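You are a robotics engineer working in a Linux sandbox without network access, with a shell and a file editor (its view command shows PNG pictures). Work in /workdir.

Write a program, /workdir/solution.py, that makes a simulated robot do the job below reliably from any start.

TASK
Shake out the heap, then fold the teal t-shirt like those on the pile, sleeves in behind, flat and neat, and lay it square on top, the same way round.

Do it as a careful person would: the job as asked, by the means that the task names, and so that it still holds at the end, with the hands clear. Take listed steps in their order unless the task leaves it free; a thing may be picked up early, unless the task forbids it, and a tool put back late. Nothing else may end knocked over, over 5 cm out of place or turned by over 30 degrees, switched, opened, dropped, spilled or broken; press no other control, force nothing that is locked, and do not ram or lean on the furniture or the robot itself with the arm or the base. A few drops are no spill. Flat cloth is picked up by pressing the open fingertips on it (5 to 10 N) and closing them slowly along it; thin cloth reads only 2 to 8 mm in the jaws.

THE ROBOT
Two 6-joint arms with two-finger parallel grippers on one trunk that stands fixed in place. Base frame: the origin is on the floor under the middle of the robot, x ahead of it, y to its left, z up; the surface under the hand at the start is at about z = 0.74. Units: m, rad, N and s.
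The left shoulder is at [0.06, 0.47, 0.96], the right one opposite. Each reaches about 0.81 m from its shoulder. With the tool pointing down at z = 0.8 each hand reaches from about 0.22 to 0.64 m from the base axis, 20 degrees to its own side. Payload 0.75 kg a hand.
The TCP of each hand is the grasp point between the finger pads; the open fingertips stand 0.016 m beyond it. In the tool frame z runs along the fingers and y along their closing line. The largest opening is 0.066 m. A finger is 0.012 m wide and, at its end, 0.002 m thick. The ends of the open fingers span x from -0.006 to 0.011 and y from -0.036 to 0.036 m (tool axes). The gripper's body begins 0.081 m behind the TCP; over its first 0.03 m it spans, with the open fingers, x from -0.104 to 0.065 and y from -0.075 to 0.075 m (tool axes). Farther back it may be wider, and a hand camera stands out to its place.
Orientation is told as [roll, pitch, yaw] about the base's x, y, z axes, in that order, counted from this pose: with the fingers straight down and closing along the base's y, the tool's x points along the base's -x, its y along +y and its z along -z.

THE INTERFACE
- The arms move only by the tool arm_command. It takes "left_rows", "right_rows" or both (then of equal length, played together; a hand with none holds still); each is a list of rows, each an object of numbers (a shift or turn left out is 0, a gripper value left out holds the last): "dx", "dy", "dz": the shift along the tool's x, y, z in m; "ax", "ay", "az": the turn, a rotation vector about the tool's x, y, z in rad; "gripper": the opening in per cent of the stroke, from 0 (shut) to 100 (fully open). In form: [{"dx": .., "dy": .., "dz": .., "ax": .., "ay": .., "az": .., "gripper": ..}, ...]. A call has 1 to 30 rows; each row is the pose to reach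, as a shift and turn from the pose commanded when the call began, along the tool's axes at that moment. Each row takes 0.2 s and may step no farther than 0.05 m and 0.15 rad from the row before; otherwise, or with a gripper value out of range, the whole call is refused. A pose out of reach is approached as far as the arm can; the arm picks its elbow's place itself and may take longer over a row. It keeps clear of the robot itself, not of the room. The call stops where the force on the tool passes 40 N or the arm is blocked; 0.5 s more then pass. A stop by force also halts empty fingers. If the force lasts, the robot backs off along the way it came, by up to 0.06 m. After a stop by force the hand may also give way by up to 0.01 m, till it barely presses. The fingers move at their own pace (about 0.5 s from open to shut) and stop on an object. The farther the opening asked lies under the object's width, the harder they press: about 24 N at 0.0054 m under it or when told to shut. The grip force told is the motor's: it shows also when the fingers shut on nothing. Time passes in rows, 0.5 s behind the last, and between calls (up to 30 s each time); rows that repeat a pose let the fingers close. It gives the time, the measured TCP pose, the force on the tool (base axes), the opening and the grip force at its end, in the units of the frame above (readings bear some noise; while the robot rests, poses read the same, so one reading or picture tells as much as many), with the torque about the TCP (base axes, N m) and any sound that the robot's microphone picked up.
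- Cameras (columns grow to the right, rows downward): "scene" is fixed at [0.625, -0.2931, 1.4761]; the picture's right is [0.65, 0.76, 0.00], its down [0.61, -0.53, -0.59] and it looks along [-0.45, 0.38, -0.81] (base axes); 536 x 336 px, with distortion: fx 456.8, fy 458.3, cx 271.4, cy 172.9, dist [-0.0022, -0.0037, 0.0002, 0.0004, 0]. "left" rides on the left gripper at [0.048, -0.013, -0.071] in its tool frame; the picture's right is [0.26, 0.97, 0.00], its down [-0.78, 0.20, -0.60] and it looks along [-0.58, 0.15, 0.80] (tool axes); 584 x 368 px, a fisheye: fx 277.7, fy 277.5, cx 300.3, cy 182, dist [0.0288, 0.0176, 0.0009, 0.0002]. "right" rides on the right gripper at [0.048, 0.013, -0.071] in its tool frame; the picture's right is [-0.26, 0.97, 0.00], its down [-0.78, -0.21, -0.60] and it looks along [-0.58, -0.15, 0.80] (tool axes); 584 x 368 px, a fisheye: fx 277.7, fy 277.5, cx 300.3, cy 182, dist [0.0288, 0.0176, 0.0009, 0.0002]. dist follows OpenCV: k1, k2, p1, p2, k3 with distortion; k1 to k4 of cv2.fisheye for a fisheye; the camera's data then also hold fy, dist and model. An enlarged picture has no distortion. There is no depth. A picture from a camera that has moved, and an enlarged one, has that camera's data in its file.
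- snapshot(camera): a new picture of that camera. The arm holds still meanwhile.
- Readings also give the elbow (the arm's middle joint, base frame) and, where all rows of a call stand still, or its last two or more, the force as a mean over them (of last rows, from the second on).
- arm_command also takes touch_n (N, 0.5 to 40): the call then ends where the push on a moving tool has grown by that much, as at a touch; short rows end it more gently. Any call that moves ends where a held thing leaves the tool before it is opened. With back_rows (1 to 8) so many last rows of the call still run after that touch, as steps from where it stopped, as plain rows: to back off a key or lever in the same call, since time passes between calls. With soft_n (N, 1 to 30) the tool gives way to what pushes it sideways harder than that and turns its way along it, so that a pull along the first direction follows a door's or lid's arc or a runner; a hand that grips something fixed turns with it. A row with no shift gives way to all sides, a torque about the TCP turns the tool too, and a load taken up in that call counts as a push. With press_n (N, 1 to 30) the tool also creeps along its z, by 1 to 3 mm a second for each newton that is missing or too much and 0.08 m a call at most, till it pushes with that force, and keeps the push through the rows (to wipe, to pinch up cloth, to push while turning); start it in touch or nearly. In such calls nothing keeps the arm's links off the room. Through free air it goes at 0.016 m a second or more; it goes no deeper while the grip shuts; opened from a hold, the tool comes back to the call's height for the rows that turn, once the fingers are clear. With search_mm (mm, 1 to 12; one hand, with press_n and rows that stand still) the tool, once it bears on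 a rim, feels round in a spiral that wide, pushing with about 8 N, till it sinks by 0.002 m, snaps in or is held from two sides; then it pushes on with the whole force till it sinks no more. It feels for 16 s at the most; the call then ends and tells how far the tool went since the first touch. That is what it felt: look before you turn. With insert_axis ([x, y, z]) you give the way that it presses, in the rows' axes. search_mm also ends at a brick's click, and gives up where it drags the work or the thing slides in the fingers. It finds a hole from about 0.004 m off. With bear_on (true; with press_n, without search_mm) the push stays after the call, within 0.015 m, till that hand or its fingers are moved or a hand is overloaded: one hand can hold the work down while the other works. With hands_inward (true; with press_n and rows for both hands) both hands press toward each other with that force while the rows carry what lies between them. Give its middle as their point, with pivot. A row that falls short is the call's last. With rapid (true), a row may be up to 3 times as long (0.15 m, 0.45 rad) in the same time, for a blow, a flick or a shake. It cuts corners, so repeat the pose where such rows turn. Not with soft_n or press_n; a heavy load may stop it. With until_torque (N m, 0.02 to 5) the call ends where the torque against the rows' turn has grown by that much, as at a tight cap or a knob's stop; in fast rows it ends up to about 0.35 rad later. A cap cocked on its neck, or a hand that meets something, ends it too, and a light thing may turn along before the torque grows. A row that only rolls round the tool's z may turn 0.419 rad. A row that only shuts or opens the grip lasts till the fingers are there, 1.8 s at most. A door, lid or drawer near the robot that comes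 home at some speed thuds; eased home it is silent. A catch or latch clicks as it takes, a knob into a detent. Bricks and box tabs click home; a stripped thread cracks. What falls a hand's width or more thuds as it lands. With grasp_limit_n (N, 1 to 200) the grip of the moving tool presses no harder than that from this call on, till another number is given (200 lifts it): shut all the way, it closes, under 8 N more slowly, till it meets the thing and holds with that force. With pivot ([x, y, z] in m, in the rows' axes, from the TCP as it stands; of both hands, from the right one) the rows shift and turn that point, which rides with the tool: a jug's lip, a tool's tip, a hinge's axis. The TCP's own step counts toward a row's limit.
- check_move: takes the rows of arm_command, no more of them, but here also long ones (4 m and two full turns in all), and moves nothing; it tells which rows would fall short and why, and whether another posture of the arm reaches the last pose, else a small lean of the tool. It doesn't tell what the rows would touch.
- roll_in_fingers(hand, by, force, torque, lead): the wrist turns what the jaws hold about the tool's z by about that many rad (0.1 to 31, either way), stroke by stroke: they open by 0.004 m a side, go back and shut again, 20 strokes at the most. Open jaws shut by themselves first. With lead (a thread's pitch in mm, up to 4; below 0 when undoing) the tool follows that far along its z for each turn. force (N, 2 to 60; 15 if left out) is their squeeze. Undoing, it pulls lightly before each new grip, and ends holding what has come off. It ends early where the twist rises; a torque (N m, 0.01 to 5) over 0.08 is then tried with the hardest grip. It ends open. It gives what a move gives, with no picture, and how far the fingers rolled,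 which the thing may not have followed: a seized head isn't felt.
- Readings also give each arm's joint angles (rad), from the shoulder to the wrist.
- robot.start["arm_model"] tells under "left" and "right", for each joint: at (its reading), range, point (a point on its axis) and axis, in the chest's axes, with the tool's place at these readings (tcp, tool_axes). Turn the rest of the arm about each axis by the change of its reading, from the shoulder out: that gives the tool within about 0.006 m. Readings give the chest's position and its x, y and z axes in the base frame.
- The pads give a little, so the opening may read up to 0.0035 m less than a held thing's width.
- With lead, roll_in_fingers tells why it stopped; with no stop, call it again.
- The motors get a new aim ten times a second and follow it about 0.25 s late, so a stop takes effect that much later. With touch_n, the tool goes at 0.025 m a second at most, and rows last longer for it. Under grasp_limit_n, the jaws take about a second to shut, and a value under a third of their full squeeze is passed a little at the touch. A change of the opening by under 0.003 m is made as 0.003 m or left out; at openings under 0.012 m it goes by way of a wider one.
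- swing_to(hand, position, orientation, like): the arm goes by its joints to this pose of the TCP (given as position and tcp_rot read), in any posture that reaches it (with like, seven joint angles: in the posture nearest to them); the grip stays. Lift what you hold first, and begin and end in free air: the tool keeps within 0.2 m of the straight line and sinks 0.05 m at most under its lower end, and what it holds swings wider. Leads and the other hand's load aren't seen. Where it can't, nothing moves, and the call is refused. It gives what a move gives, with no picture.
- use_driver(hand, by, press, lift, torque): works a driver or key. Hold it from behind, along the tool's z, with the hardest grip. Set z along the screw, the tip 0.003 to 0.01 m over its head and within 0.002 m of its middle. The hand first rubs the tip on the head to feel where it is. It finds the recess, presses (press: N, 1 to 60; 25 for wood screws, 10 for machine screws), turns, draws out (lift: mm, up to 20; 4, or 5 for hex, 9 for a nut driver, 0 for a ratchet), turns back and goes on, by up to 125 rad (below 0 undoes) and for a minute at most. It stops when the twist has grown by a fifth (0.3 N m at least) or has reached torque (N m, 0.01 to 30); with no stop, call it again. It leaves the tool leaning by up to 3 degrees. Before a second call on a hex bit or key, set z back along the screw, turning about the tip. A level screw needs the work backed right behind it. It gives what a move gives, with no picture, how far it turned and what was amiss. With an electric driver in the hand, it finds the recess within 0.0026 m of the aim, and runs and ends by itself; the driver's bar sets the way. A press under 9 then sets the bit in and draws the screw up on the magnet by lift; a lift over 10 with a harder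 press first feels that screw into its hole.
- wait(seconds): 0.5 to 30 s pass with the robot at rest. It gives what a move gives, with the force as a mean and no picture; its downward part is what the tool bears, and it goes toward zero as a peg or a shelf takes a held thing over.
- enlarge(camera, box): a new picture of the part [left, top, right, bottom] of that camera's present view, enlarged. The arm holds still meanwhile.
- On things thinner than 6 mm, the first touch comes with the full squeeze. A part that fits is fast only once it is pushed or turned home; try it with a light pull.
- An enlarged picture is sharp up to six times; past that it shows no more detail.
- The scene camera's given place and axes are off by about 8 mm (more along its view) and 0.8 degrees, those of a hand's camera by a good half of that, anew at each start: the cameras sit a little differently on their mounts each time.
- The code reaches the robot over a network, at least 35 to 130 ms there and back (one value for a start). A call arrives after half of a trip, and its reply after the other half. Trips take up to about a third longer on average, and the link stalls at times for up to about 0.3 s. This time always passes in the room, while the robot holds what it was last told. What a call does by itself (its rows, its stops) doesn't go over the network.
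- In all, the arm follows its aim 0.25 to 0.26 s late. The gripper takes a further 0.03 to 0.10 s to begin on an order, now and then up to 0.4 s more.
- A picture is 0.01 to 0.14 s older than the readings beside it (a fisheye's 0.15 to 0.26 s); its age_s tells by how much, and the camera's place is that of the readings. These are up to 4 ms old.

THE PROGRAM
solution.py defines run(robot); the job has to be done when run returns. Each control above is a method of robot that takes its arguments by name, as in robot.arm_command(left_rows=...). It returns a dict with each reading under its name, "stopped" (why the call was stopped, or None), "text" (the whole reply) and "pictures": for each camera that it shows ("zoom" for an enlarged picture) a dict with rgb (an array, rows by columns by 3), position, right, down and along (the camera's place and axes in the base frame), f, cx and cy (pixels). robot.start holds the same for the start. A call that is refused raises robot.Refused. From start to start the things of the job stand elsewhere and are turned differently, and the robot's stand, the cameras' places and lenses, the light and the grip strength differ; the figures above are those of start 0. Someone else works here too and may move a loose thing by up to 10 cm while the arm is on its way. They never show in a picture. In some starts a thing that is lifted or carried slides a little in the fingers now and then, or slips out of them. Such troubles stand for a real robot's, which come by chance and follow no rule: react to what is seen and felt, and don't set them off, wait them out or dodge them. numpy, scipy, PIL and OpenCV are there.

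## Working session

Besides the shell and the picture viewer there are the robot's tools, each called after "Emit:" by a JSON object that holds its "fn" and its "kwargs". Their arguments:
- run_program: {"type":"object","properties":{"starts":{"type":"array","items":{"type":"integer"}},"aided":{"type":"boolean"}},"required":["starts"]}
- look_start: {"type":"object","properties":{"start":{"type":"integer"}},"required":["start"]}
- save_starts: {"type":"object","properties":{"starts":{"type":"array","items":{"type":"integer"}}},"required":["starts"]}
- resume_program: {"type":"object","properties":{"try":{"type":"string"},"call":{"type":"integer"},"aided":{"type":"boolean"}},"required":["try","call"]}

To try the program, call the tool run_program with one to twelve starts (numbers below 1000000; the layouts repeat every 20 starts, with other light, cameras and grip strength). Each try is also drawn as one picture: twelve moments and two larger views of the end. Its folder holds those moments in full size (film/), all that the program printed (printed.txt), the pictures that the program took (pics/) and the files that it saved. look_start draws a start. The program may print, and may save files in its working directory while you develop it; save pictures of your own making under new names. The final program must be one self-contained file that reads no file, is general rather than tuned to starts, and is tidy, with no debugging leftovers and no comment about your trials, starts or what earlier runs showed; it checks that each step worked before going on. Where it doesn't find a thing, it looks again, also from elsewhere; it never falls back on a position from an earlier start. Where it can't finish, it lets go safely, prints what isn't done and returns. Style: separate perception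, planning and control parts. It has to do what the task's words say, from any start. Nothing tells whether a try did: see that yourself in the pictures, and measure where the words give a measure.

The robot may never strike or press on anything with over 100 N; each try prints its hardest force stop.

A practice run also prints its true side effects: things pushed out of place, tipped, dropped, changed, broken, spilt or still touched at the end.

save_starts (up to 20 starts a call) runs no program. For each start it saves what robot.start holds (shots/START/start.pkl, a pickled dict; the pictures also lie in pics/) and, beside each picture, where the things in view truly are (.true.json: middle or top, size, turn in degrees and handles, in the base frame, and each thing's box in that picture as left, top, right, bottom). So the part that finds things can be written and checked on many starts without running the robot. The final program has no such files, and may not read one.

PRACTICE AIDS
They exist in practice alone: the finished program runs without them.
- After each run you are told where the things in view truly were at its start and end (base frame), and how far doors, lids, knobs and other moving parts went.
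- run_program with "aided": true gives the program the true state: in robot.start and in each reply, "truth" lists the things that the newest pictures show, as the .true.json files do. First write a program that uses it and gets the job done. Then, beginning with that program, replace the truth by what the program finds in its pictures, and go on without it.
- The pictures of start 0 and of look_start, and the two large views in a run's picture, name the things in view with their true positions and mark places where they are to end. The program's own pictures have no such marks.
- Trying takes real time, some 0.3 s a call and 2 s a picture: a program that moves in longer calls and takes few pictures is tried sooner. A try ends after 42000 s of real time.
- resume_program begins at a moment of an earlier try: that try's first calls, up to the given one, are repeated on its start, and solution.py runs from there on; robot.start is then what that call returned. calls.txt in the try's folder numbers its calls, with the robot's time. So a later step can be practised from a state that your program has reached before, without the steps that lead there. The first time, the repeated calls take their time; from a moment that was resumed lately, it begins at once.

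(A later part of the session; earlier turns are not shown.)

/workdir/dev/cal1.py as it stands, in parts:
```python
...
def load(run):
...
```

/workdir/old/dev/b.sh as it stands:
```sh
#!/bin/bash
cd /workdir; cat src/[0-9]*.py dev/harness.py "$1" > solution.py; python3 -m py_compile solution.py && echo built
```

```bash
cd /workdir; cat src/50_job.py; cat dev/b.sh dev/hook.py dev/ld.py dev/sheet.py
```

```text
# ======================================================================================
# The job
# ======================================================================================

class Job:
    def __init__(self, robot):
        self.body = Body(robot)
        self.eyes, self.hands = Eyes(self.body), Hands(self.body)
        self.head = None  # where the shirt was let go after it hung from one hand
        self.hangs = 0  # how often in a row it hung so
        self.lays = []  # the holds of the two-handed lays since then

    def open_further(self, shirt):
        """One more lay or shake, as the way the shirt lies allows."""
        pile = self.eyes.pile
        lay = plan_lay(shirt, pile) if (self.hangs or self.lays) and len(self.lays) < 8 else None
        if lay is None and self.hangs >= 2:
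            lay = plan_diagonal(shirt.cloth, self.head, pile)
        if lay and all(lay.grips.values()):
            self.head, self.hangs = None, 0
            self.lays.append(lay.hold)
            self.hands.lay_out(lay)
            return
        point = plan_hang(shirt.cloth, self.head, pile)
        if point is None:
            raise Trouble("the shirt is out of reach")
        self.head, self.lays = None, []
        self.head = self.hands.hang_out(point)
        self.hangs += 1

    def spread(self):
        """Shakes the shirt out and lays it face down, collar to the robot; gives the look at it."""
        for _ in range(11):
            shirt = Shirt(*self.eyes.look())
            if self.lays[-1:] == ["hem"] and shirt.is_smooth(strict=self.lays.count("hem") < 2):
                return shirt
            try:
                self.open_further(shirt)
            except Trouble:
                self.hands.let_go()
        raise Trouble("the shirt does not lie flat")

    def fold_sides(self, shirt):
        """Folds the sleeves and the flanks onto the back; gives the strip that results."""
        cloth = shirt.cloth
        for plan in (plan_sleeve, plan_flank):
            for side in SIDES:
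                roll = plan(cloth, shirt.flat, side, self.eyes.pile)
                if roll is None:
                    raise Trouble("a side of the shirt is out of reach")
                self.hands.roll(roll)
            cloth = self.eyes.look(0.008)[1]
        return Strip(cloth, shirt.flat)

    def fold_in_half(self, strip):
        self.hands.halve(Halving(strip))
        cloth = self.eyes.look(0.02)[1]
        return cloth, cloth.as_block(-strip.axes[0])

    def stack(self, cloth, packet):
        carry = Carry(cloth, packet, self.eyes.pile)
        self.hands.clamp(carry)
        self.hands.carry(carry)
        pile = self.eyes.pile
        views = self.eyes.overlook()
        self.eyes.close_up(views, pile.corners(0.04), pile.height + 0.02)

    def do(self):
        self.eyes.calibrate()
        self.stack(*self.fold_in_half(self.fold_sides(self.spread())))


def run(robot):
    job = Job(robot)
    try:
        job.do()
    except Trouble as trouble:
        job.hands.let_go()
        print(f"Not done: {trouble}.")
#!/bin/bash
cd /workdir; cat src/[0-9]*.py dev/harness.py dev/hook.py $1 > solution.py; python3 -m py_compile solution.py && echo built


# ---- development hooks ----
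import resource
JOB=[None]
def _wrap(cls,name,before=None,after=None):
    f=getattr(cls,name)
    def g(self,*a,**k):
        if before: before(self,*a,**k)
        o=f(self,*a,**k)
        if after: after(self,o,*a,**k)
        return o
    setattr(cls,name,g)
def R(): return JOB[0].body.robot
def r3(x): return np.round(np.array(x,float),3).tolist()
def save_state():
    j=JOB[0]; r=j.body.robot
    pickle.dump({'arms':{h:{k:v for k,v in a.__dict__.items() if k!='linkage'} for h,a in j.body.arms.items()},'clear':j.eyes.clear,'pile':j.eyes.pile and j.eyes.pile.__dict__,
        'job':{k:v for k,v in j.__dict__.items() if k not in('body','eyes','hands')},'keep':KEEP},open(f'state_{r.n}.pkl','wb'))
KEEP={}
def load_job(robot,run,n):
    d=pickle.load(open(f'/workdir/runs/{run}/state_{n}.pkl','rb')); j=Job.__new__(Job); b=j.body=Body.__new__(Body); b.robot=Rec(robot,n); b.arms={h:Arm(h) for h in HANDS}
    for h in HANDS: b.arms[h].__dict__.update(d['arms'][h])
    j.eyes,j.hands=Eyes(b),Hands(b); j.eyes.clear=d['clear']; j.eyes.pile=Block.__new__(Block); j.eyes.pile.__dict__.update(d['pile']); j.__dict__.update(d['job']); KEEP.update(d['keep']); JOB[0]=j; return j
def _closeup(self,o,views,outline,height,pile=None):
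    r=R(); V,c=o; t=r.shirt() or {}; p=self.pile
    pickle.dump(([v.__dict__ for v in V],list(r.things.values()),dict(wide=[v.__dict__ for v in views],outline=outline,height=height,pile=p.__dict__,on_pile=pile is None)),open(f'views_{r.n:03d}.pkl','wb'))
    r.note('LOOK',r.n,'area',c and round(c.area,4),'pile',r3([*p.origin,np.degrees(p.angle),p.length,p.width,p.height]),'truth',[t.get(k) for k in('lies_open','top_z','neck')],[(x['centre'][:2],x['yaw']) for k,x in r.things.items() if k.startswith('folded')],'rss',resource.getrusage(0).ru_maxrss//1024)
    save_state()
_wrap(Eyes,'close_up',after=_closeup)
_wrap(Eyes,'calibrate',after=lambda s,o:R().note('CAL',o,[r3(a.offsets) for a in s.body.arms.values()]))
_wrap(Shirt,'__init__',after=lambda s,o,*a:JOB[0] and R().note('SHIRT flat',s.lies_flat,'hem',s.shows_hem,'yoke',s.shows_yoke,'up',s.face_up,'smooth',s.is_smooth(),'score',round(s.yoke.score,2),r3(list(s.yoke.terms.values())),r3(s.yoke.origin),'met',r3(list(s.flat.met.values())),round(s.flat.seams,2),round(s.flat.hem_width,3),r3([*s.flat.origin,s.flat.angle])))
_wrap(Strip,'__init__',after=lambda s,o,*a:JOB[0] and R().note('STRIP',{k:r3(list(v.values())) for k,v in s.edges.items()},r3(list(s.widths.values())),round(s.length,3)))
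_wrap(Hands,'lay_out',before=lambda s,l:R().note('LAY',l.hold,{h:r3(p) for h,p in l.points.items()},r3([l.first_angle,l.angle,l.lead,*l.centre]),r3([g[0] for g in l.grips.values()])),after=lambda s,o,l:R().note('span',round(l.span,3)))
_wrap(Hands,'hang_out',before=lambda s,p:R().note('HANG',r3(p)))
_wrap(Hands,'roll',before=lambda s,l:R().note('ROLL',l.hand,r3(l.start),r3(l.end)))
_wrap(Hands,'halve',before=lambda s,l:R().note('HALVE',l.half))
_wrap(Hands,'clamp',before=lambda s,c:R().note('CLAMP packet',r3([*c.packet.origin,np.degrees(c.packet.angle),c.packet.length,c.packet.width]),'share',c.share,c.toward,c.first_tilt,c.last_tilt,[r3(c.edges[h]) for h in HANDS]))
_wrap(Hands,'pinch',after=lambda s,o,g,*a:R().note('pinched',[(r3(s.body.arms[h].tip()),r3(s.body.arms[h].force),s.body.arms[h].width) for h in g]))
_wrap(Hands,'let_go',before=lambda s:R().note('TROUBLE',traceback.format_exc().strip().split('\n')[-1]))
_wrap(Job,'__init__',after=lambda s,o,r:JOB.__setitem__(0,s))
_wrap(Job,'fold_sides',before=lambda s,sh:KEEP.update(flat=(sh.flat.origin,sh.flat.angle)))
_run=run
def run(robot):
    r=Rec(robot)
    try: _run(r)
    except Exception: r.note('CRASH',traceback.format_exc()); raise
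    r.note('END',r.clock,list(r.things.values()))
import sys,glob
src=''.join(open(f).read() for f in sorted(glob.glob('/workdir/src/[0-9]*.py')))+open('/workdir/dev/harness.py').read()
exec(compile(src,'all','exec'))
# usage: sheet.py scale cols pattern... : one tile for each look, re-running perception
exec(open('/workdir/dev/ld.py').read())
def tile(f,sc,box=None,annot=True):
    V,c,p,t,x=load_look(f); cen=(x['outline'].min(0)+x['outline'].max(0))/2; h=box or 0.27
    g=Grid(cen[0]+np.array([-h,h]),cen[1]+np.array([-h,h]),0.001/sc); v=max(V,key=lambda v:v.plan(g,x['height'])[1].sum())
    fine=Grid(cen[0]+np.array([-h,h]),cen[1]+np.array([-h,h]),min(0.001,0.001/sc)); col,d=v.plan(fine,x['height']); col=col*(d>0)[...,None]
    L=np.log(col[...,1:].sum(-1,dtype=np.float32)+8); m=is_teal(col).astype(np.float32); mean=cv2.GaussianBlur(L*m,(0,0),14)/(cv2.GaussianBlur(m,(0,0),14)+1e-3)
    e=np.clip(150+255*1.6*(L-mean),0,255); col=np.where(m[...,None]>0,(e[...,None]*[0.6,1,1]),col).astype(np.uint8); col=cv2.resize(col,g.shape[::-1],interpolation=cv2.INTER_AREA)
    pts=[] if not t else [(q,k) for q,k in zip(t['own_corners']+[t['neck']],[(0,255,0),(0,255,0),(255,0,255),(255,0,255),(0,255,255)])]; txt=f.split('start')[1].split('/')[0]+':'+f[-7:-4]; lines=[]
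    if annot and x['height']<0.005 and c:
        s=Shirt(V,c); txt+=f" y{s.yoke.score:.1f} {'F'*int(s.lies_flat)}{'H'*int(s.shows_hem)}{'U'*int(s.face_up)}{'S'*int(s.is_smooth())} a{c.area:.3f}"
        if s.shows_yoke: pts+=[(q,(0,0,255)) for q in s.yoke.shoulders]
        if s.shows_hem: pts+=[(q,(0,0,255)) for q in s.flat.hem]
    return draw(col,g,pts,lines,txt)
def sheet(I,cols,name='/workdir/m.png'):
    h=max(i.shape[0] for i in I); w=max(i.shape[1] for i in I); R=-(-len(I)//cols); out=np.zeros((R*h,cols*w,3),np.uint8)
    for k,i in enumerate(I): out[k//cols*h:k//cols*h+i.shape[0],k%cols*w:k%cols*w+i.shape[1]]=i
    cv2.imwrite(name,out); print(len(I),out.shape)
if __name__=='__main__':
    sc=float(sys.argv[1]); cols=int(sys.argv[2]); box=float(os.environ.get('BOX',0.27))
    sheet([tile(f,sc,box) for p in sys.argv[3:] for f in sorted(glob.glob(p))],cols,os.environ.get('OUT','/workdir/m.png'))
```

```bash
cd /workdir; cat dev/harness.py dev/mock.py; ls runs | tail -20; ls runs/034_start2; cat runs/034_start2/log.txt | grep '^#' | cut -c1-330
```

```text
# ---- development harness ----
import os, pickle, time, json, traceback
np.set_printoptions(precision=3, suppress=True, linewidth=200)
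class Rec:
    def __init__(s, robot, n0=0):
        s._r=robot; s.start=robot.start; s.Refused=robot.Refused; s.n=n0; s.f=open('log.txt','w'); s.clock=0; s.t0=time.time(); s.truth=robot.start.get('truth'); s.pf=open('log.pkl','wb'); s.things={}
    def __getattr__(s,name):
        def f(**k):
            t=time.time(); o=getattr(s._r,name)(**k); s.n+=1; s.clock=o.get('clock',s.clock)
            if o.get('truth'):
                s.truth=o['truth']; s.things.update({x['name']+(str(x['centre'][2]>0.76) if x['name'].startswith('folded') else ''):x for x in s.truth if 'shirt' in x['name']})
            hs=[h for h in HANDS if h+'_rows' in k]
            line=f"{s.n} {name} t={s.clock} real={time.time()-t:.0f} "+' '.join(f"{a}={v}" for a,v in k.items() if 'rows' not in a)+(f" STOP={o['stopped']}" if o.get('stopped') else '')
            for h in hs: line+=f" | {h[0]} n={len(k[h+'_rows'])} {o[h+'_position']} F={o[h+'_wrist_force']} w={o[h+'_width']}"
            extra=[l for l in o['text'].split('\n') if not l.startswith(('clock','left_','right_','chest','left joints','right joints','taken'))]
            s.f.write(line+' '+' ; '.join(extra)+'\n'); s.f.flush()
            pickle.dump((s.n,name,k,{a:v for a,v in o.items() if a not in('pictures','text')}),s.pf); s.pf.flush()
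            return o
        return f
    def note(s,*a): s.f.write('  # '+' '.join(str(x) for x in a)+'\n'); s.f.flush()
    def shirt(s):
        return s.things.get('teal t-shirt')
def checkpoint(obj,body):
    r=body.robot; body.robot=None
    pickle.dump({'arms':{h:{k:v for k,v in a.__dict__.items() if k!='linkage'} for h,a in body.arms.items()},'obj':obj,'tip':True},open(f'state_{r.n}.pkl','wb')); body.robot=r; r.note('checkpoint',r.n)
def restore(robot,run,n):
    d=pickle.load(open(f'/workdir/runs/{run}/state_{n}.pkl','rb')); body=Body.__new__(Body); body.robot=Rec(robot,n); body.arms={h:Arm(h) for h in HANDS}
    for h in HANDS: body.arms[h].__dict__.update(d['arms'][h])
    if not d.get('tip'):
        for a in body.arms.values(): a.command,a.goal=[(p+TIP*R[:,2],R) for p,R in (a.command,a.goal)]
    return body,d['obj']
DG=Grid((0.14,0.94),(-0.68,0.52),0.002)
def mosaic(views,grid=DG,height=0.004):
    acc=0;w=0
    for v in views:
        c,d=v.plan(grid,height); d=(d/300)**4; acc=acc+c*d[...,None]; w=w+d
    return (acc/np.maximum(w,1e-9)[...,None]).astype(np.uint8)
def draw(rgb,grid=DG,pts=(),lines=(),text=''):
    im=np.ascontiguousarray(rgb[...,::-1])
    for x in np.arange(-1,1.2,0.1):
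        r,c=np.round(grid.cells([x,x])).astype(int)
        if 0<=r<im.shape[0]: im[r,::8]=255; cv2.putText(im,'%.1f'%x,(0,r),0,0.35,(0,255,255))
        if 0<=c<im.shape[1]: im[::8,c]=255; cv2.putText(im,'%.1f'%x,(c,10),0,0.35,(0,255,255))
    for L,col in lines: cv2.polylines(im,[np.round(grid.cells(np.array(L)[:,:2])[:,::-1]).astype(np.int32)],True,col,1)
    for p,col in pts: cv2.circle(im,tuple(int(v) for v in grid.cells(np.array(p[:2]))[::-1]),4,col,1 if col!=(0,0,255) else 2)
    cv2.putText(im,text,(25,im.shape[0]-8),0,0.5,(255,255,255)); return im
def truth_pts(r):
    t=r.shirt()
    return [] if not t else [(p,c) for p,c in zip(t['own_corners']+[t['neck']],[(0,255,0),(0,255,0),(255,0,255),(255,0,255),(0,255,255)])]
def save_views(r,views,tag,**k):
    pickle.dump(([v.__dict__ for v in views],r.truth),open(f'views_{r.n:03d}_{tag}.pkl','wb'))
    cv2.imwrite(f'top_{r.n:03d}_{tag}.jpg',draw(mosaic(views),pts=truth_pts(r)+k.get('pts',[]),lines=k.get('lines',()),text=f'{r.n} {tag}'))
def load_views(path):
    D=pickle.load(open(path,'rb')); return mk_views(D[0]),D[1]
def mk_views(L):
    out=[]
    for d in L: v=View.__new__(View); v.__dict__.update(d); out.append(v)
    return out
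def load_look(path):
    L,t,x=pickle.load(open(path,'rb')); V=mk_views(L); p=Block.__new__(Block); p.__dict__.update(x['pile']); lo,hi=x['outline'].min(0)-0.025,x['outline'].max(0)+0.025
    c=find_cloth(V,Grid((lo[0],hi[0]),(lo[1],hi[1]),0.001),x['height'],None if x['on_pile'] else p); x['wide']=mk_views(x['wide'])
    return V,c,p,next((a for a in t if a['name']=='teal t-shirt'),None),x
def enhance(rgb,s=12,k=5):
    g=np.log(rgb[...,1].astype(np.float32)+rgb[...,2]+8); m=is_teal(rgb).astype(np.float32)
    mean=cv2.GaussianBlur(g*m,(0,0),s)/(cv2.GaussianBlur(m,(0,0),s)+1e-3)
    e=np.clip(128+255*k*(g-mean)*0.5,0,255).astype(np.uint8)
    return np.where(m[...,None]>0,e[...,None],rgb)
exec(open('/workdir/dev/ld.py').read())
PILES=[]
for s in range(20):
    for cam in ('scene','left'):
        P=[x for x in json.load(open(glob.glob(f'/workdir/shots/{s}/pics/*{cam}*.true.json')[0]))['things'] if x['name'].startswith('folded')]
        if P: break
    p=max(P,key=lambda x:x['centre'][2]); a=np.radians(p['yaw']+90); PILES.append(Block(np.array(p['centre'][:2])-0.004*direction(a),a,0.213,0.176,0.036))
class Mock:
    Refused=RuntimeError
    def __init__(s):
        s.cmd={h:LINKAGE[h].forward(Eyes.OVERLOOK[h]) for h in HANDS}; s.w={h:0.066 for h in HANDS}; s.bad=[]; s.t=0; s.start=s.reply(); s.tag=''
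    def true(s,h):
        q=LINKAGE[h].inverse(*s.cmd[h]); return q+LINKAGE[h].sag(q)
    def reply(s):
        o={'stopped':None,'text':''}
        for h in HANDS:
            o[h+'_joint angles']=np.insert(s.true(h),2,0); o[h+'_width']=max(s.w[h],0.003); o[h+'_wrist_force']=[0,0,0]
        return o
    def arm_command(s,**k):
        H=[h for h in HANDS if h+'_rows' in k]; o=dict(s.cmd); n=len(k[H[0]+'_rows']); s.t+=0.2*n+0.6
        for i in range(2 if 'touch_n' in k else n):
            for h in H:
                r=k[h+'_rows'][i]; p,R=o[h]; R2=R@rot_about([r.get(a,0.) for a in('ax','ay','az')]); q0=s.true(h)
                s.cmd[h]=(p-TIP*R[:,2]+R@[r.get(a,0.) for a in('dx','dy','dz')]+TIP*R2[:,2],R2)
                if 'gripper' in r: s.w[h]=r['gripper']*STROKE/100
                q=LINKAGE[h].inverse(*s.cmd[h]); miss=np.linalg.norm(LINKAGE[h].forward(q)[0]-s.cmd[h][0])
                if miss>0.002 or np.any(q<Linkage.LOW-[0.2,0,0.3,0.1,0.1,0.1]) or np.any(q>Linkage.HIGH+0.06): s.bad.append((s.tag,h,'reach',s.cmd[h][0].round(3),q.round(2),round(miss,3)))
                if np.abs(s.true(h)-q0).max()>(0.9 if k.get('rapid') else 0.5): s.bad.append((s.tag,h,'jump',s.cmd[h][0].round(3),(s.true(h)-q0).round(2)))
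            F={h:LINKAGE[h].frames(s.true(h)) for h in HANDS}
            S={h:np.vstack([np.linspace(F[h][0],F[h][1],8),np.linspace(F[h][1],F[h][2]-0.1*F[h][3][:,2],4)]) for h in HANDS}
            d=np.linalg.norm(S['left'][:,None]-S['right'][None],axis=-1).min()
            if d<0.15: s.bad.append((s.tag,'both','near',round(d,3)))
        return s.reply()
def poly_cloth(P,step=0.002):
    g=Grid((P[:,0].min()-0.03,P[:,0].max()+0.03),(P[:,1].min()-0.03,P[:,1].max()+0.03),step); m=g.fill(P); return Cloth(g,m,m)
def sym(P): P=np.array(P); return np.vstack([P,P[::-1]*[1,-1]])
FLAT=sym(list(NECKLINE)+[[-0.046,0.132],[-0.075,0.18],[-0.185,0.195],[-0.185,0.155],[-0.43,0.14]])
STRIP=sym(list(NECKLINE)+[[-0.03,0.09],[-0.22,0.098],[-0.43,0.085]])
class S: pass
def fake_shirt(frame,up,hem=True):
    s=S(); s.cloth=poly_cloth(frame.world(FLAT)); s.face_up=up; s.shows_hem=hem; s.lies_flat=s.shows_yoke=True; s.flat=s.yoke=frame
    frame.hem=[frame.world([-0.414,0.12*k]) for k in SIDES]; frame.shoulders=[frame.world([-0.055,0.118*k]) for k in SIDES]; return s
def trial(tag,f):
    m=Mock(); m.tag=tag; b=Body(m); H=Hands(b); f(H); b.travel({h:LINKAGE[h].forward(Eyes.OVERLOOK[h]) for h in HANDS})
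    seen=set()
    for x in m.bad:
        if x[1:3] not in seen: seen.add(x[1:3]); print('   BAD',sum(y[1:3]==x[1:3] for y in m.bad),*x)
    return m.t
if __name__=='__main__':
  for i,pile in enumerate(PILES):
    t0=time.time(); site=choose_site(pile); sh=fake_shirt(Frame(site.origin-[0.005,0],site.angle),False); T=0
    for plan in (plan_sleeve,plan_flank):
        for side in SIDES:
            r=plan(sh.cloth,sh.flat,side,pile)
            if r is None: print('   NONE',plan.__name__,side); continue
            T+=trial(plan.__name__,lambda H:H.roll(r))
    v=sh.flat.local(r.start)[0]
    st=Strip(poly_cloth(site.world(STRIP)),site); T+=trial('halve',lambda H:H.halve(Halving(st)))
    pk=Block(site.world([-0.26,0]),site.angle-np.pi,0.22,0.185); c=Carry(poly_cloth(pk.corners()),pk,pile); T+=trial('carry',lambda H:(H.clamp(c),H.carry(c)))
    l=plan_lay(sh,pile); T+=trial('hem',lambda H:H.lay_out(l))
    print(i,pile.origin,round(np.degrees(pile.angle)),'site',site.origin,round(np.degrees(wrap(site.angle-np.pi))),'room',round(pile.clearance(sh.cloth.outline).min(),3),'flank',round(v,3),l.hold,'left',round((1-c.share)*np.linalg.norm(pile.origin-pk.origin),3),c.edges['right'],round(c.toward['right'],2),c.last_tilt['right'],c.first_tilt['left'],round(T),round(time.time()-t0,1))
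026_start5
027_start5
028_start5
029_start5
030_start5
031_start5
032_start5
033_start5
034_start0
034_start1
034_start10
034_start16
034_start17
034_start18
034_start19
034_start2
034_start3
034_start5
034_start8
034_start9
calls.txt
film
film.png
log.pkl
log.txt
pics
printed.txt
solution.py
state_104.pkl
state_114.pkl
state_131.pkl
state_148.pkl
state_161.pkl
state_171.pkl
state_44.pkl
state_58.pkl
state_72.pkl
state_88.pkl
views_044.pkl
views_058.pkl
views_072.pkl
views_088.pkl
views_104.pkl
views_114.pkl
views_131.pkl
views_148.pkl
views_161.pkl
views_171.pkl
```

```bash
cd /workdir; cat start0/pics/000_scene.true.json 2>/dev/null | head -100; ls shots | head; ls shots/0; df -h . | tail -1
```

```text
0
1
10
11
12
13
14
15
16
17
pics
start.pkl
/dev/vda        252G  2.9G   79G   4% /
```

```bash
cd /workdir; cat runs/034_start2/log.txt | sed -n '38,400p' | cut -c1-290; cat shots/0/pics/*scene*.true.json | python3 -c "import json,sys; d=json.load(sys.stdin); [print(t) for t in d['things']]"
```

```text
38 snapshot t=41.7 real=1 camera=right 
39 arm_command t=42.7 real=1 rapid=True | r n=2 [0.302, -0.4488, 1.1342] F=[1.2, 0.2, 2.0] w=0.066 
  # CAL 0.8857655502392344 [[0.026, 0.012, -0.013, -0.08, -0.031, -0.033], [0.011, 0.009, -0.015, -0.039, -0.022, -0.015]]
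40 arm_command t=67.7 real=13 rapid=True | l n=8 [0.2885, 0.206, 1.4255] F=[0.0, 0.7, 0.8] w=0.066 | r n=8 [0.2555, -0.2012, 1.4051] F=[-1.5, -1.6, -3.7] w=0.066 
41 snapshot t=67.7 real=1 camera=left 
42 snapshot t=67.7 real=1 camera=right 
43 enlarge t=67.7 real=1 camera=left box=[240, 153, 341, 236] 5.65 times; it has an f, cx and cy of its own
44 enlarge t=67.7 real=1 camera=right box=[263, 150, 368, 244] 5.40 times; it has an f, cx and cy of its own
  # LOOK 44 area 0.0263 pile [0.485, 0.264, -16.956, 0.209, 0.174, 0.036] truth [0.2, 0.837, [0.455, -0.078, 0.783]] [([0.479, 0.263], -107.0), ([0.489, 0.265], -109.0)] rss 217
  # SHIRT flat False hem False yoke False up False smooth False score -0.18 [0.091, 0.629, 0.045, -0.7, 0.458, -0.7] [0.548, -0.018] met [0.0, 0.262, 0.571] 0.0 0.151 [0.443, 0.307, 1.803]
  # HANG [0.378, -0.039]
45 arm_command t=70.8 real=9 rapid=True | r n=7 [0.3721, -0.0427, 0.826] F=[-0.7, 1.2, 0.4] w=0.0451 
46 arm_command t=71.8 real=21  | r n=2 [0.3741, -0.0422, 0.7638] F=[-2.4, -2.6, 12.8] w=0.0451 
47 arm_command t=73.8 real=68 grasp_limit_n=25 | r n=1 [0.3805, -0.0448, 0.7641] F=[0.0, -2.0, 11.3] w=0.0106 
  # pinched [([0.386, -0.039, 0.747], [0.0, -2.0, 11.3], 0.0106)]
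48 arm_command t=76.2 real=52 rapid=True | r n=9 [0.4045, -0.1116, 1.3948] F=[1.8, 0.8, -0.9] w=0.0092 
49 arm_command t=79.8 real=120 rapid=True | r n=8 [0.4083, -0.1111, 1.3939] F=[-2.7, -2.2, -4.8] w=0.0092 
50 arm_command t=83.4 real=86 rapid=True | r n=15 [0.4113, -0.4975, 0.782] F=[1.1, 0.9, 3.8] w=0.0087 
51 arm_command t=84.4 real=33  | r n=2 [0.415, -0.4991, 0.7687] F=[-6.5, 2.2, 25.7] w=0.0087 
52 arm_command t=85.8 real=45  | r n=4 [0.416, -0.5089, 0.7677] F=[-5.8, -1.6, 25.5] w=0.0403 
53 arm_command t=86.9 real=28  | r n=3 [0.4131, -0.5055, 0.8364] F=[0.1, -0.6, -1.1] w=0.0405 
54 arm_command t=89.5 real=14 rapid=True | l n=10 [0.2883, 0.2055, 1.4257] F=[-0.1, -0.2, -0.3] w=0.066 | r n=10 [0.2484, -0.2036, 1.4112] F=[-0.7, -0.9, -2.8] w=0.066 
55 snapshot t=89.5 real=1 camera=left 
56 snapshot t=89.5 real=1 camera=right 
57 enlarge t=89.5 real=1 camera=left box=[270, 73, 347, 161] 6.19 times; it has an f, cx and cy of its own
58 enlarge t=89.5 real=1 camera=right box=[277, 229, 377, 368] 3.36 times; it has an f, cx and cy of its own
  # LOOK 58 area 0.0426 pile [0.483, 0.263, -17.02, 0.205, 0.168, 0.036] truth [0.29, 0.806, [0.39, -0.435, 0.754]] [([0.479, 0.263], -107.0), ([0.489, 0.265], -109.0)] rss 217
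  # SHIRT flat False hem False yoke False up True smooth False score 0.78 [0.584, 0.014, 0.502, -0.7, 0.445, -0.07] [0.538, -0.314] met [0.0, 0.5, 1.0] 0.0 0.303 [0.097, -0.284, 2.891]
  # HANG [0.441, -0.228]
59 arm_command t=92.5 real=2 rapid=True | r n=7 [0.4347, -0.2311, 0.8252] F=[-0.8, 0.2, 1.0] w=0.0453 
60 arm_command t=93.4 real=6  | r n=2 [0.4357, -0.2325, 0.7599] F=[-3.3, -0.9, 16.1] w=0.0453 
61 arm_command t=95.6 real=36 grasp_limit_n=25 | r n=1 [0.4411, -0.2369, 0.7601] F=[-0.9, -2.5, 14.2] w=0.0044 
  # pinched [([0.449, -0.233, 0.743], [-0.9, -2.5, 14.2], 0.0044)]
62 arm_command t=98.1 real=38 rapid=True | r n=9 [0.408, -0.1129, 1.3926] F=[1.3, 1.2, -0.8] w=0.0044 
63 arm_command t=101.8 real=45 rapid=True | r n=8 [0.4097, -0.1088, 1.3935] F=[-2.2, -1.7, -3.9] w=0.0044 
64 arm_command t=105.4 real=48 rapid=True | r n=15 [0.4104, -0.4979, 0.7813] F=[0.3, 0.1, 0.3] w=0.0041 
65 arm_command t=106.4 real=16  | r n=2 [0.4089, -0.5013, 0.7599] F=[-4.3, 3.2, 12.9] w=0.0041 
66 arm_command t=107.8 real=28  | r n=4 [0.4114, -0.507, 0.7601] F=[-2.3, -0.8, 11.8] w=0.0403 
67 arm_command t=109.0 real=15  | r n=3 [0.4118, -0.5057, 0.8365] F=[-0.9, -0.2, -1.4] w=0.0403 
68 arm_command t=111.5 real=2 rapid=True | l n=10 [0.2882, 0.2055, 1.4257] F=[-0.6, 0.0, -2.2] w=0.066 | r n=10 [0.2459, -0.2057, 1.4139] F=[-1.3, -2.0, -4.4] w=0.066 
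69 snapshot t=111.5 real=1 camera=left 
70 snapshot t=111.5 real=1 camera=right 
71 enlarge t=111.5 real=1 camera=left box=[268, 81, 362, 202] 4.59 times; it has an f, cx and cy of its own
72 enlarge t=111.5 real=1 camera=right box=[249, 187, 367, 367] 2.74 times; it has an f, cx and cy of its own
  # LOOK 72 area 0.0598 pile [0.483, 0.263, -16.985, 0.206, 0.167, 0.036] truth [0.43, 0.793, [0.451, -0.189, 0.747]] [([0.479, 0.263], -107.0), ([0.489, 0.265], -109.0)] rss 217
  # SHIRT flat False hem False yoke False up True smooth False score 0.36 [0.479, 0.122, 0.584, -0.7, 0.0, -0.122] [0.395, -0.093] met [0.0, 0.429, 0.821] 0.0 0.415 [0.756, -0.291, 0.186]
  # LAY ends {'left': [0.349, -0.094], 'right': [0.438, -0.492]} [0.222, 0.0, 1.0, 0.54, -0.122] [-0.798, 0.243]
73 arm_command t=115.1 real=2 rapid=True | l n=9 [0.3373, -0.0834, 0.8295] F=[-0.2, 1.1, -0.5] w=0.038 | r n=9 [0.431, -0.4904, 0.8256] F=[0.2, 0.6, 1.1] w=0.038 
74 arm_command t=116.0 real=4  | l n=2 [0.3413, -0.0838, 0.7594] F=[-0.2, -0.4, 2.6] w=0.038 | r n=2 [0.4304, -0.4913, 0.7583] F=[-4.7, -0.1, 17.5] w=0.0382 
75 arm_command t=118.0 real=33 grasp_limit_n=25 | l n=1 [0.3403, -0.0852, 0.759] F=[0.6, -2.0, 3.8] w=0.0044 | r n=1 [0.4328, -0.4878, 0.7582] F=[-2.5, 1.7, 17.6] w=0.0039 
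  # pinched [([0.345, -0.096, 0.742], [0.6, -2.0, 3.8], 0.0044), ([0.443, -0.489, 0.741], [-2.5, 1.7, 17.6], 0.0039)]
76 arm_command t=120.4 real=37 rapid=True | l n=9 [0.4183, 0.0944, 1.2015] F=[-0.1, 0.5, -2.2] w=0.0044 | r n=9 [0.4217, -0.3242, 1.2025] F=[-3.4, -1.2, -3.5] w=0.0037 
77 arm_command t=121.4 real=16  | l n=2 [0.4177, 0.1004, 1.2001] F=[2.8, -5.4, 2.9] w=0.0044 | r n=2 [0.4221, -0.332, 1.2] F=[3.4, 2.2, 2.8] w=0.0037 
78 arm_command t=124.1 real=38 touch_n=4 STOP=stopped in row 3 (right hand): the force on the tool changed by as much as was asked; the commanded pose now lies on the row's line, as far along as the tool got | l n=4 [0.4044, 0.1288, 1.2001] F=[-3.1, -0.2, -2.8] w=0.0044 | r n=4 [0.4185, -0
79 arm_command t=126.3 real=27 rapid=True | l n=8 [0.4085, 0.1249, 1.1959] F=[-3.0, -0.5, -3.6] w=0.0044 | r n=8 [0.4214, -0.3563, 1.1991] F=[-2.8, 1.4, -2.9] w=0.0037 
80 arm_command t=128.9 real=41 rapid=True | l n=10 [0.5191, 0.1153, 0.795] F=[-5.1, 0.3, -0.8] w=0.0044 | r n=10 [0.5146, -0.3613, 0.7901] F=[-3.1, 2.9, 0.6] w=0.0037 
81 arm_command t=129.9 real=22  | l n=2 [0.5339, 0.1138, 0.7641] F=[-5.2, 0.6, 1.9] w=0.0044 | r n=2 [0.5317, -0.3609, 0.759] F=[-4.1, 2.1, 2.8] w=0.0037 
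82 arm_command t=131.2 real=29  | l n=4 [0.5422, 0.1249, 0.7614] F=[-4.8, 3.6, 1.7] w=0.0405 | r n=4 [0.5355, -0.3718, 0.7591] F=[-1.1, -0.8, 2.4] w=0.04 
83 arm_command t=132.4 real=14  | l n=3 [0.5402, 0.1261, 0.8346] F=[1.2, 0.3, -0.9] w=0.0405 | r n=3 [0.5337, -0.3723, 0.8343] F=[0.6, -0.6, -2.0] w=0.04 
  # span 0.471
84 arm_command t=135.0 real=8 rapid=True | l n=10 [0.2774, 0.2061, 1.4276] F=[-0.8, -0.2, -0.7] w=0.066 | r n=10 [0.254, -0.2063, 1.4114] F=[-0.5, -0.5, -2.6] w=0.066 
85 snapshot t=135.0 real=1 camera=left 
86 snapshot t=135.0 real=1 camera=right 
87 enlarge t=135.0 real=1 camera=left box=[232, 103, 387, 244] 3.58 times; it has an f, cx and cy of its own
88 enlarge t=135.0 real=1 camera=right box=[214, 145, 391, 330] 2.83 times; it has an f, cx and cy of its own
  # LOOK 88 area 0.1037 pile [0.483, 0.263, -16.979, 0.205, 0.168, 0.036] truth [0.72, 0.769, [0.36, -0.003, 0.742]] [([0.479, 0.263], -107.0), ([0.489, 0.265], -109.0)] rss 217
  # SHIRT flat False hem False yoke True up False smooth False score 3.49 [0.778, 1.0, 1.0, -0.014, 0.749, -0.021] [0.363, 0.001] met [1.0, 0.429, 0.321] 0.58 0.1 [0.358, 0.005, 2.222]
  # LAY shoulders {'left': [0.487, 0.024], 'right': [0.299, -0.109]} [-0.956, 0.12, -1.0, 0.291, -0.064] [-1.407, 0.386]
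89 arm_command t=138.7 real=2 rapid=True | l n=8 [0.4897, 0.0363, 0.8328] F=[-1.0, 0.5, 0.9] w=0.0375 | r n=8 [0.297, -0.1233, 0.8256] F=[-0.3, 0.6, 0.1] w=0.0375 
90 arm_command t=139.6 real=4  | l n=2 [0.491, 0.0352, 0.7635] F=[0.0, 0.2, 5.5] w=0.0375 | r n=2 [0.298, -0.1226, 0.7588] F=[-0.2, -1.2, 12.8] w=0.0373 
91 arm_command t=141.6 real=37 grasp_limit_n=25 | l n=1 [0.4907, 0.0333, 0.7636] F=[2.2, -1.9, 8.4] w=0.003 | r n=1 [0.2994, -0.1207, 0.7588] F=[0.5, -0.8, 9.8] w=0.003 
  # pinched [([0.496, 0.026, 0.744], [2.2, -1.9, 8.4], 0.003), ([0.305, -0.113, 0.742], [0.5, -0.8, 9.8], 0.003)]
92 arm_command t=144.0 real=45 rapid=True | l n=9 [0.4076, 0.0663, 1.2118] F=[-0.1, -0.5, -2.1] w=0.003 | r n=9 [0.4348, -0.1902, 1.2188] F=[1.2, 0.0, -0.6] w=0.003 
93 arm_command t=145.0 real=14  | l n=2 [0.4045, 0.0716, 1.2136] F=[3.8, -4.1, 3.7] w=0.003 | r n=2 [0.4347, -0.195, 1.2166] F=[3.9, 3.7, 3.5] w=0.003 
94 arm_command t=146.8 real=25 touch_n=4 STOP=stopped in row 3 (right hand): the force on the tool changed by as much as was asked; the commanded pose now lies on the row's line, as far along as the tool got | l n=4 [0.3921, 0.0812, 1.2143] F=[-1.7, 0.3, -3.8] w=0.003 | r n=4 [0.4258, -0.1
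95 arm_command t=149.3 real=36 rapid=True | l n=8 [0.3961, 0.0777, 1.2089] F=[-3.3, 1.6, -3.9] w=0.003 | r n=8 [0.4323, -0.1978, 1.2111] F=[-2.9, -0.8, -3.4] w=0.003 
96 arm_command t=152.6 real=56 rapid=True | l n=13 [0.2866, 0.0712, 0.7943] F=[0.0, -3.2, 0.3] w=0.003 | r n=13 [0.3187, -0.1972, 0.7925] F=[-0.1, 3.3, 1.0] w=0.0028 
97 arm_command t=153.7 real=18  | l n=2 [0.2769, 0.0706, 0.7626] F=[0.1, -1.4, 5.2] w=0.003 | r n=2 [0.3039, -0.1998, 0.7588] F=[-0.3, 0.8, 13.9] w=0.0028 
98 arm_command t=155.1 real=25  | l n=4 [0.2764, 0.0713, 0.7609] F=[1.3, -1.0, 7.0] w=0.0391 | r n=4 [0.3056, -0.2006, 0.7588] F=[1.6, -0.5, 11.5] w=0.0398 
99 arm_command t=156.3 real=16  | l n=3 [0.2734, 0.0739, 0.8367] F=[0.1, -0.1, -1.5] w=0.0398 | r n=3 [0.3026, -0.2019, 0.8334] F=[-0.7, -0.2, -1.2] w=0.0405 
  # span 0.259
100 arm_command t=158.8 real=2 rapid=True | l n=10 [0.2786, 0.2062, 1.4306] F=[-0.3, -1.3, 0.1] w=0.066 | r n=10 [0.2483, -0.2066, 1.4108] F=[-0.5, 0.2, -3.8] w=0.066 
101 snapshot t=158.8 real=1 camera=left 
102 snapshot t=158.8 real=1 camera=right 
103 enlarge t=158.8 real=1 camera=left box=[214, 123, 386, 276] 3.18 times; it has an f, cx and cy of its own
104 enlarge t=158.8 real=1 camera=right box=[214, 123, 397, 302] 2.90 times; it has an f, cx and cy of its own
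  # LOOK 104 area 0.133 pile [0.483, 0.263, -16.961, 0.205, 0.168, 0.036] truth [0.9, 0.773, [0.241, -0.07, 0.742]] [([0.479, 0.263], -107.0), ([0.489, 0.265], -109.0)] rss 217
  # SHIRT flat True hem True yoke True up False smooth True score 3.4 [0.603, 0.888, 0.98, -0.026, 0.992, -0.033] [0.239, -0.073] met [1.0, 1.0, 1.0] 0.85 0.29 [0.233, -0.082, -3.063]
  # LAY hem {'left': [0.628, 0.075], 'right': [0.652, -0.174]} [0.096, 0.12, 1.0, 0.65, -0.021] [-0.608, 0.465]
105 arm_command t=162.5 real=2 rapid=True | l n=8 [0.623, 0.0921, 0.833] F=[0.7, -0.7, 1.0] w=0.0375 | r n=8 [0.6414, -0.1904, 0.8243] F=[-5.0, -2.5, -0.3] w=0.038 
106 arm_command t=163.5 real=4  | l n=2 [0.6253, 0.0922, 0.7614] F=[-4.8, 3.0, 1.0] w=0.0375 | r n=2 [0.6468, -0.1883, 0.7592] F=[-2.9, -0.9, 4.4] w=0.038 
107 arm_command t=165.3 real=23 grasp_limit_n=25 | l n=1 [0.6276, 0.0925, 0.7619] F=[-1.5, 1.1, 1.1] w=0.0 | r n=1 [0.6465, -0.1856, 0.7593] F=[-4.6, -1.8, 4.9] w=0.0035 
  # TROUBLE <run_path>.Trouble: the cloth is not in the fingers
108 arm_command t=167.1 real=20  | l n=1 [0.627, 0.0913, 0.7622] F=[-1.8, 0.8, 0.9] w=0.04 | r n=1 [0.6473, -0.1844, 0.7594] F=[2.0, 1.2, -0.6] w=0.0405 
109 arm_command t=168.3 real=10  | l n=3 [0.6249, 0.0917, 0.8307] F=[0.8, -0.4, -1.3] w=0.04 | r n=3 [0.6459, -0.1864, 0.8305] F=[0.9, 0.0, -2.3] w=0.0405 
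110 arm_command t=170.9 real=2 rapid=True | l n=10 [0.2815, 0.2056, 1.4308] F=[-2.0, -0.5, -4.4] w=0.066 | r n=10 [0.2524, -0.2036, 1.4091] F=[-0.7, -1.1, -2.1] w=0.066 
111 snapshot t=170.9 real=1 camera=left 
112 snapshot t=170.9 real=1 camera=right 
113 enlarge t=170.9 real=1 camera=left box=[209, 123, 382, 277] 3.15 times; it has an f, cx and cy of its own
114 enlarge t=170.9 real=1 camera=right box=[216, 123, 400, 302] 2.89 times; it has an f, cx and cy of its own
  # LOOK 114 area 0.1331 pile [0.483, 0.264, -16.954, 0.205, 0.168, 0.036] truth [0.89, 0.772, [0.242, -0.07, 0.742]] [([0.479, 0.263], -107.0), ([0.489, 0.265], -109.0)] rss 217
  # SHIRT flat True hem True yoke True up False smooth True score 3.31 [0.581, 0.851, 0.963, -0.03, 0.963, -0.021] [0.24, -0.075] met [1.0, 1.0, 1.0] 0.74 0.281 [0.235, -0.088, -3.044]
  # ROLL right [0.37, -0.296] [0.347, -0.059]
115 arm_command t=174.1 real=2 rapid=True | r n=7 [0.3612, -0.2987, 0.8241] F=[-0.1, 0.5, 0.0] w=0.035 
116 arm_command t=175.0 real=4  | r n=2 [0.3611, -0.3004, 0.7583] F=[-5.6, -3.2, 24.3] w=0.0345 
117 arm_command t=176.8 real=20 grasp_limit_n=25 | r n=1 [0.3626, -0.2945, 0.7585] F=[-1.7, 1.8, 18.5] w=0.0023 
  # pinched [([0.371, -0.29, 0.742], [-1.7, 1.8, 18.5], 0.0023)]
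118 arm_command t=179.4 real=26  | r n=10 [0.3407, -0.0688, 0.7749] F=[-1.9, -2.4, 1.1] w=0.0023 
119 arm_command t=181.2 real=11  | r n=6 [0.3395, -0.0353, 0.8325] F=[-0.7, 0.4, -1.2] w=0.0253 
120 arm_command t=182.5 real=1 rapid=True | r n=4 [0.3914, -0.302, 0.9614] F=[3.2, 1.3, 0.9] w=0.0253 
  # ROLL left [0.316, 0.109] [0.333, -0.064]
121 arm_command t=184.7 real=1 rapid=True | l n=7 [0.305, 0.1134, 0.8285] F=[0.2, -0.5, 0.6] w=0.035 
122 arm_command t=185.7 real=6  | l n=2 [0.3082, 0.1132, 0.7619] F=[-1.0, 2.2, 11.2] w=0.0347 
123 arm_command t=187.5 real=24 grasp_limit_n=25 | l n=1 [0.3084, 0.1094, 0.7616] F=[0.7, 1.0, 9.5] w=0.0023 
  # pinched [([0.314, 0.102, 0.743], [0.7, 1.0, 9.5], 0.0023)]
124 arm_command t=189.7 real=28  | l n=8 [0.327, -0.0555, 0.7811] F=[-3.1, 5.6, -0.2] w=0.0023 
125 arm_command t=191.5 real=19  | l n=6 [0.3306, -0.0862, 0.8343] F=[0.3, 0.4, -1.5] w=0.0253 
126 arm_command t=193.2 real=3 rapid=True | l n=5 [0.3905, 0.2967, 0.9651] F=[2.1, -0.3, 0.5] w=0.0253 
127 arm_command t=195.3 real=1 rapid=True | l n=8 [0.2853, 0.2045, 1.4288] F=[-0.3, 0.2, -3.7] w=0.066 | r n=8 [0.2516, -0.2013, 1.4108] F=[0.2, -0.3, -2.1] w=0.066 
128 snapshot t=195.3 real=1 camera=left 
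129 snapshot t=195.3 real=1 camera=right 
130 enlarge t=195.3 real=1 camera=left box=[213, 145, 382, 261] 3.27 times; it has an f, cx and cy of its own
131 enlarge t=195.3 real=1 camera=right box=[218, 135, 393, 265] 3.14 times; it has an f, cx and cy of its own
  # LOOK 131 area 0.0873 pile [0.483, 0.263, -17.204, 0.206, 0.168, 0.036] truth [0.61, 0.78, [0.244, -0.073, 0.742]] [([0.479, 0.263], -107.0), ([0.489, 0.265], -109.0)] rss 217
  # ROLL right [0.637, -0.192] [0.627, -0.09]
132 arm_command t=198.1 real=2 rapid=True | r n=8 [0.6224, -0.1998, 0.8189] F=[-5.0, -2.1, 0.1] w=0.0352 
133 arm_command t=199.2 real=4  | r n=2 [0.6274, -0.1975, 0.7586] F=[-2.8, -1.7, 8.1] w=0.0352 
134 arm_command t=201.0 real=20 grasp_limit_n=25 | r n=1 [0.6272, -0.1942, 0.7585] F=[-1.0, 1.0, 7.2] w=0.003 
  # pinched [([0.637, -0.19, 0.743], [-1.0, 1.0, 7.2], 0.003)]
135 arm_command t=202.7 real=22  | r n=6 [0.6126, -0.1023, 0.7639] F=[-3.8, -3.4, 1.7] w=0.003 
136 arm_command t=204.3 real=18  | r n=5 [0.6132, -0.0883, 0.8223] F=[-0.2, -0.5, -2.4] w=0.0248 
137 arm_command t=205.7 real=1 rapid=True | r n=4 [0.3919, -0.3005, 0.9618] F=[1.6, 0.8, -0.2] w=0.0248 
  # ROLL left [0.612, 0.067] [0.617, 0.014]
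138 arm_command t=207.9 real=2 rapid=True | l n=8 [0.5942, 0.0779, 0.8134] F=[-0.6, -0.6, 0.0] w=0.0347 
139 arm_command t=209.0 real=5  | l n=2 [0.6016, 0.0759, 0.7553] F=[-4.4, 4.0, 7.5] w=0.0345 
140 arm_command t=210.8 real=20 grasp_limit_n=25 | l n=1 [0.6021, 0.0714, 0.7555] F=[1.1, -0.7, 7.8] w=0.003 
  # pinched [([0.612, 0.056, 0.746], [1.1, -0.7, 7.8], 0.003)]
141 arm_command t=212.5 real=18  | l n=5 [0.6063, 0.0367, 0.7618] F=[-3.9, 3.8, 2.0] w=0.003 
142 arm_command t=214.1 real=18  | l n=5 [0.606, 0.0202, 0.8191] F=[2.2, -0.1, -1.5] w=0.0248 
143 arm_command t=215.6 real=2 rapid=True | l n=5 [0.3902, 0.2986, 0.9634] F=[2.5, -1.0, -0.4] w=0.0248 
144 arm_command t=217.8 real=2 rapid=True | l n=8 [0.2858, 0.2059, 1.4283] F=[-0.6, 0.8, -3.2] w=0.0655 | r n=8 [0.2505, -0.2051, 1.4111] F=[-1.2, -1.1, -3.8] w=0.066 
145 snapshot t=217.8 real=1 camera=left 
146 snapshot t=217.8 real=1 camera=right 
147 enlarge t=217.8 real=1 camera=left box=[215, 151, 382, 246] 3.34 times; it has an f, cx and cy of its own
148 enlarge t=217.8 real=1 camera=right box=[219, 145, 390, 254] 3.25 times; it has an f, cx and cy of its own
  # LOOK 148 area 0.0768 pile [0.484, 0.263, -17.152, 0.207, 0.168, 0.036] truth [0.54, 0.779, [0.244, -0.072, 0.742]] [([0.479, 0.263], -107.0), ([0.489, 0.265], -109.0)] rss 217
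  # STRIP {'shoulders': [0.094, -0.085], 'middle': [0.103, -0.099], 'hem': [0.086, -0.086]} [0.179, 0.202, 0.172] 0.424
  # HALVE 0.07550179469828507
149 arm_command t=220.8 real=2 rapid=True | l n=9 [0.2859, 0.0416, 0.8965] F=[-0.1, 0.1, 0.9] w=0.0345 | r n=9 [0.3088, -0.2089, 0.8915] F=[0.2, 0.4, 1.5] w=0.0352 
150 arm_command t=221.6 real=1 rapid=True | l n=1 [0.2681, 0.0011, 0.828] F=[-0.7, 2.1, 0.4] w=0.0345 | r n=1 [0.2817, -0.1747, 0.8229] F=[0.7, 0.6, 0.6] w=0.0352 
151 arm_command t=222.5 real=5  | l n=2 [0.2746, -0.0067, 0.7652] F=[-1.4, 3.9, 10.2] w=0.0345 | r n=2 [0.2893, -0.1677, 0.7638] F=[-5.6, -5.5, 24.2] w=0.0345 
152 arm_command t=224.5 real=35 grasp_limit_n=25 | l n=1 [0.2758, -0.0091, 0.7652] F=[-0.3, 1.6, 8.5] w=0.0023 | r n=1 [0.2963, -0.1656, 0.764] F=[-0.3, -1.7, 18.8] w=0.0035 
  # pinched [([0.274, -0.023, 0.748], [-0.3, 1.6, 8.5], 0.0023), ([0.298, -0.156, 0.747], [-0.3, -1.7, 18.8], 0.0035)]
153 arm_command t=226.7 real=35  | l n=8 [0.2753, 0.0049, 0.9546] F=[0.3, -1.5, -2.3] w=0.0021 | r n=8 [0.2908, -0.1753, 0.9526] F=[0.0, 1.3, -1.4] w=0.0032 
154 arm_command t=229.9 real=44  | l n=13 [0.5613, 0.033, 0.7955] F=[-5.1, 2.1, 0.7] w=0.0021 | r n=13 [0.5796, -0.1419, 0.7918] F=[-6.1, -2.0, 0.6] w=0.0032 
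155 arm_command t=231.7 real=19  | l n=6 [0.5918, 0.0399, 0.8455] F=[4.2, -2.7, -0.6] w=0.0251 | r n=6 [0.6114, -0.1435, 0.8432] F=[5.8, 2.8, -0.4] w=0.0253 
156 arm_command t=232.9 real=7 rapid=True | l n=2 [0.4878, 0.1209, 0.9562] F=[3.4, -2.7, 0.1] w=0.0251 | r n=2 [0.5261, -0.247, 0.953] F=[3.7, 1.2, -0.1] w=0.0253 
157 arm_command t=235.7 real=2 rapid=True | l n=11 [0.2848, 0.2022, 1.4276] F=[-0.7, 0.9, -1.9] w=0.0655 | r n=11 [0.2524, -0.204, 1.4091] F=[-0.1, -0.4, -0.8] w=0.066 
158 snapshot t=235.7 real=1 camera=left 
159 snapshot t=235.7 real=1 camera=right 
160 enlarge t=235.7 real=1 camera=left box=[228, 149, 327, 234] 5.75 times; it has an f, cx and cy of its own
161 enlarge t=235.7 real=1 camera=right box=[275, 150, 378, 247] 5.47 times; it has an f, cx and cy of its own
  # LOOK 161 area 0.0364 pile [0.483, 0.263, -17.061, 0.205, 0.168, 0.036] truth [0.27, 0.787, [0.578, -0.029, 0.742]] [([0.479, 0.263], -107.0), ([0.489, 0.265], -109.0)] rss 217
  # CLAMP packet [0.506, -0.074, 4.568, 0.211, 0.187] share 1.0000000000000002 {'left': -1.5707963267948966, 'right': np.float64(1.5)} {'left': 0.78, 'right': 0.78} {'left': 0.85, 'right': 1.0} [[-0.004, 0.094], [-0.015, -0.094]]
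162 arm_command t=238.5 real=1 rapid=True | l n=7 [0.496, 0.0335, 0.8514] F=[0.5, 0.9, 0.3] w=0.0596 | r n=7 [0.4965, -0.1818, 0.8465] F=[0.3, -1.1, 0.1] w=0.06 
163 arm_command t=240.5 real=8  | l n=6 [0.5097, 0.0131, 0.7843] F=[-3.4, 6.7, 5.1] w=0.0596 | r n=6 [0.5096, -0.1721, 0.7797] F=[-7.9, -13.1, 13.7] w=0.0598 
164 arm_command t=242.8 real=35  | l n=5 [0.501, 0.0173, 0.7707] F=[0.7, -2.4, 6.6] w=0.0115 | r n=5 [0.4993, -0.1657, 0.764] F=[1.7, 2.1, 7.7] w=0.0064 
165 arm_command t=247.2 real=222  | l n=19 [0.5065, 0.3509, 0.8226] F=[-3.6, -2.7, 1.4] w=0.0106 | r n=19 [0.4394, 0.1691, 0.8082] F=[-2.6, -1.5, 1.8] w=0.0055 
166 arm_command t=249.4 real=34  | l n=8 [0.5293, 0.4333, 0.8886] F=[-0.8, -0.6, -1.3] w=0.0396 | r n=8 [0.4118, 0.0943, 0.8736] F=[1.3, 3.0, -1.7] w=0.0396 
167 arm_command t=252.1 real=2 rapid=True | l n=10 [0.2848, 0.2036, 1.4297] F=[0.3, 1.4, -3.0] w=0.0655 | r n=10 [0.2528, -0.2046, 1.4095] F=[0.3, 0.0, -1.8] w=0.0655 
168 snapshot t=252.1 real=1 camera=left 
169 snapshot t=252.1 real=1 camera=right 
170 enlarge t=252.1 real=1 camera=left box=[179, 227, 348, 368] 2.84 times; it has an f, cx and cy of its own
171 enlarge t=252.1 real=1 camera=right box=[231, 46, 371, 147] 3.79 times; it has an f, cx and cy of its own
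  # LOOK 171 area 0.0403 pile [0.483, 0.263, -17.061, 0.205, 0.168, 0.036] truth [0.29, 0.829, [0.574, 0.262, 0.785]] [([0.479, 0.263], -107.0), ([0.489, 0.265], -109.0)] rss 217
  # END 252.1 [{'name': 'teal t-shirt', 'centre': [0.462, 0.273, 0.798], 'corners': [[0.355, 0.186, 0.799], [0.53, 0.149, 0.792], [0.598, 0.32, 0.801], [0.413, 0.386, 0.81]], 'top_z': 0.829, 'own_corners': [[0.548, 0.306, 0.791], [0.498, 0.204, 0.791], [0.493, 0.215, 0.798], [0.481, 0.36, 
{'name': 'teal t-shirt', 'centre': [0.455, -0.054, 0.771], 'corners': [[0.348, -0.027, 0.778], [0.462, -0.175, 0.753], [0.583, -0.085, 0.744], [0.456, 0.035, 0.746]], 'top_z': 0.837, 'own_corners': [[0.464, -0.014, 0.741], [0.483, -0.064, 0.742], [0.467, -0.174, 0.741], [0.399, -0.017, 0.741]], 'lies_open': 0.2, 'neck': [0.455, -0.078, 0.783], 'box': [252, 225, 368, 346]}
{'name': 'folded teal t-shirt', 'centre': [0.411, 0.292, 0.771], 'size': [0.189, 0.229, 0.021], 'yaw': -75.0, 'tilt': 0, 'foot_top_z': [0.761, 0.782], 'box': [356, 107, 488, 213]}
{'name': 'folded teal t-shirt', 'centre': [0.421, 0.305, 0.75], 'size': [0.189, 0.229, 0.021], 'yaw': -78.0, 'tilt': 0, 'foot_top_z': [0.738, 0.762], 'box': [358, 162, 488, 218]}
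```

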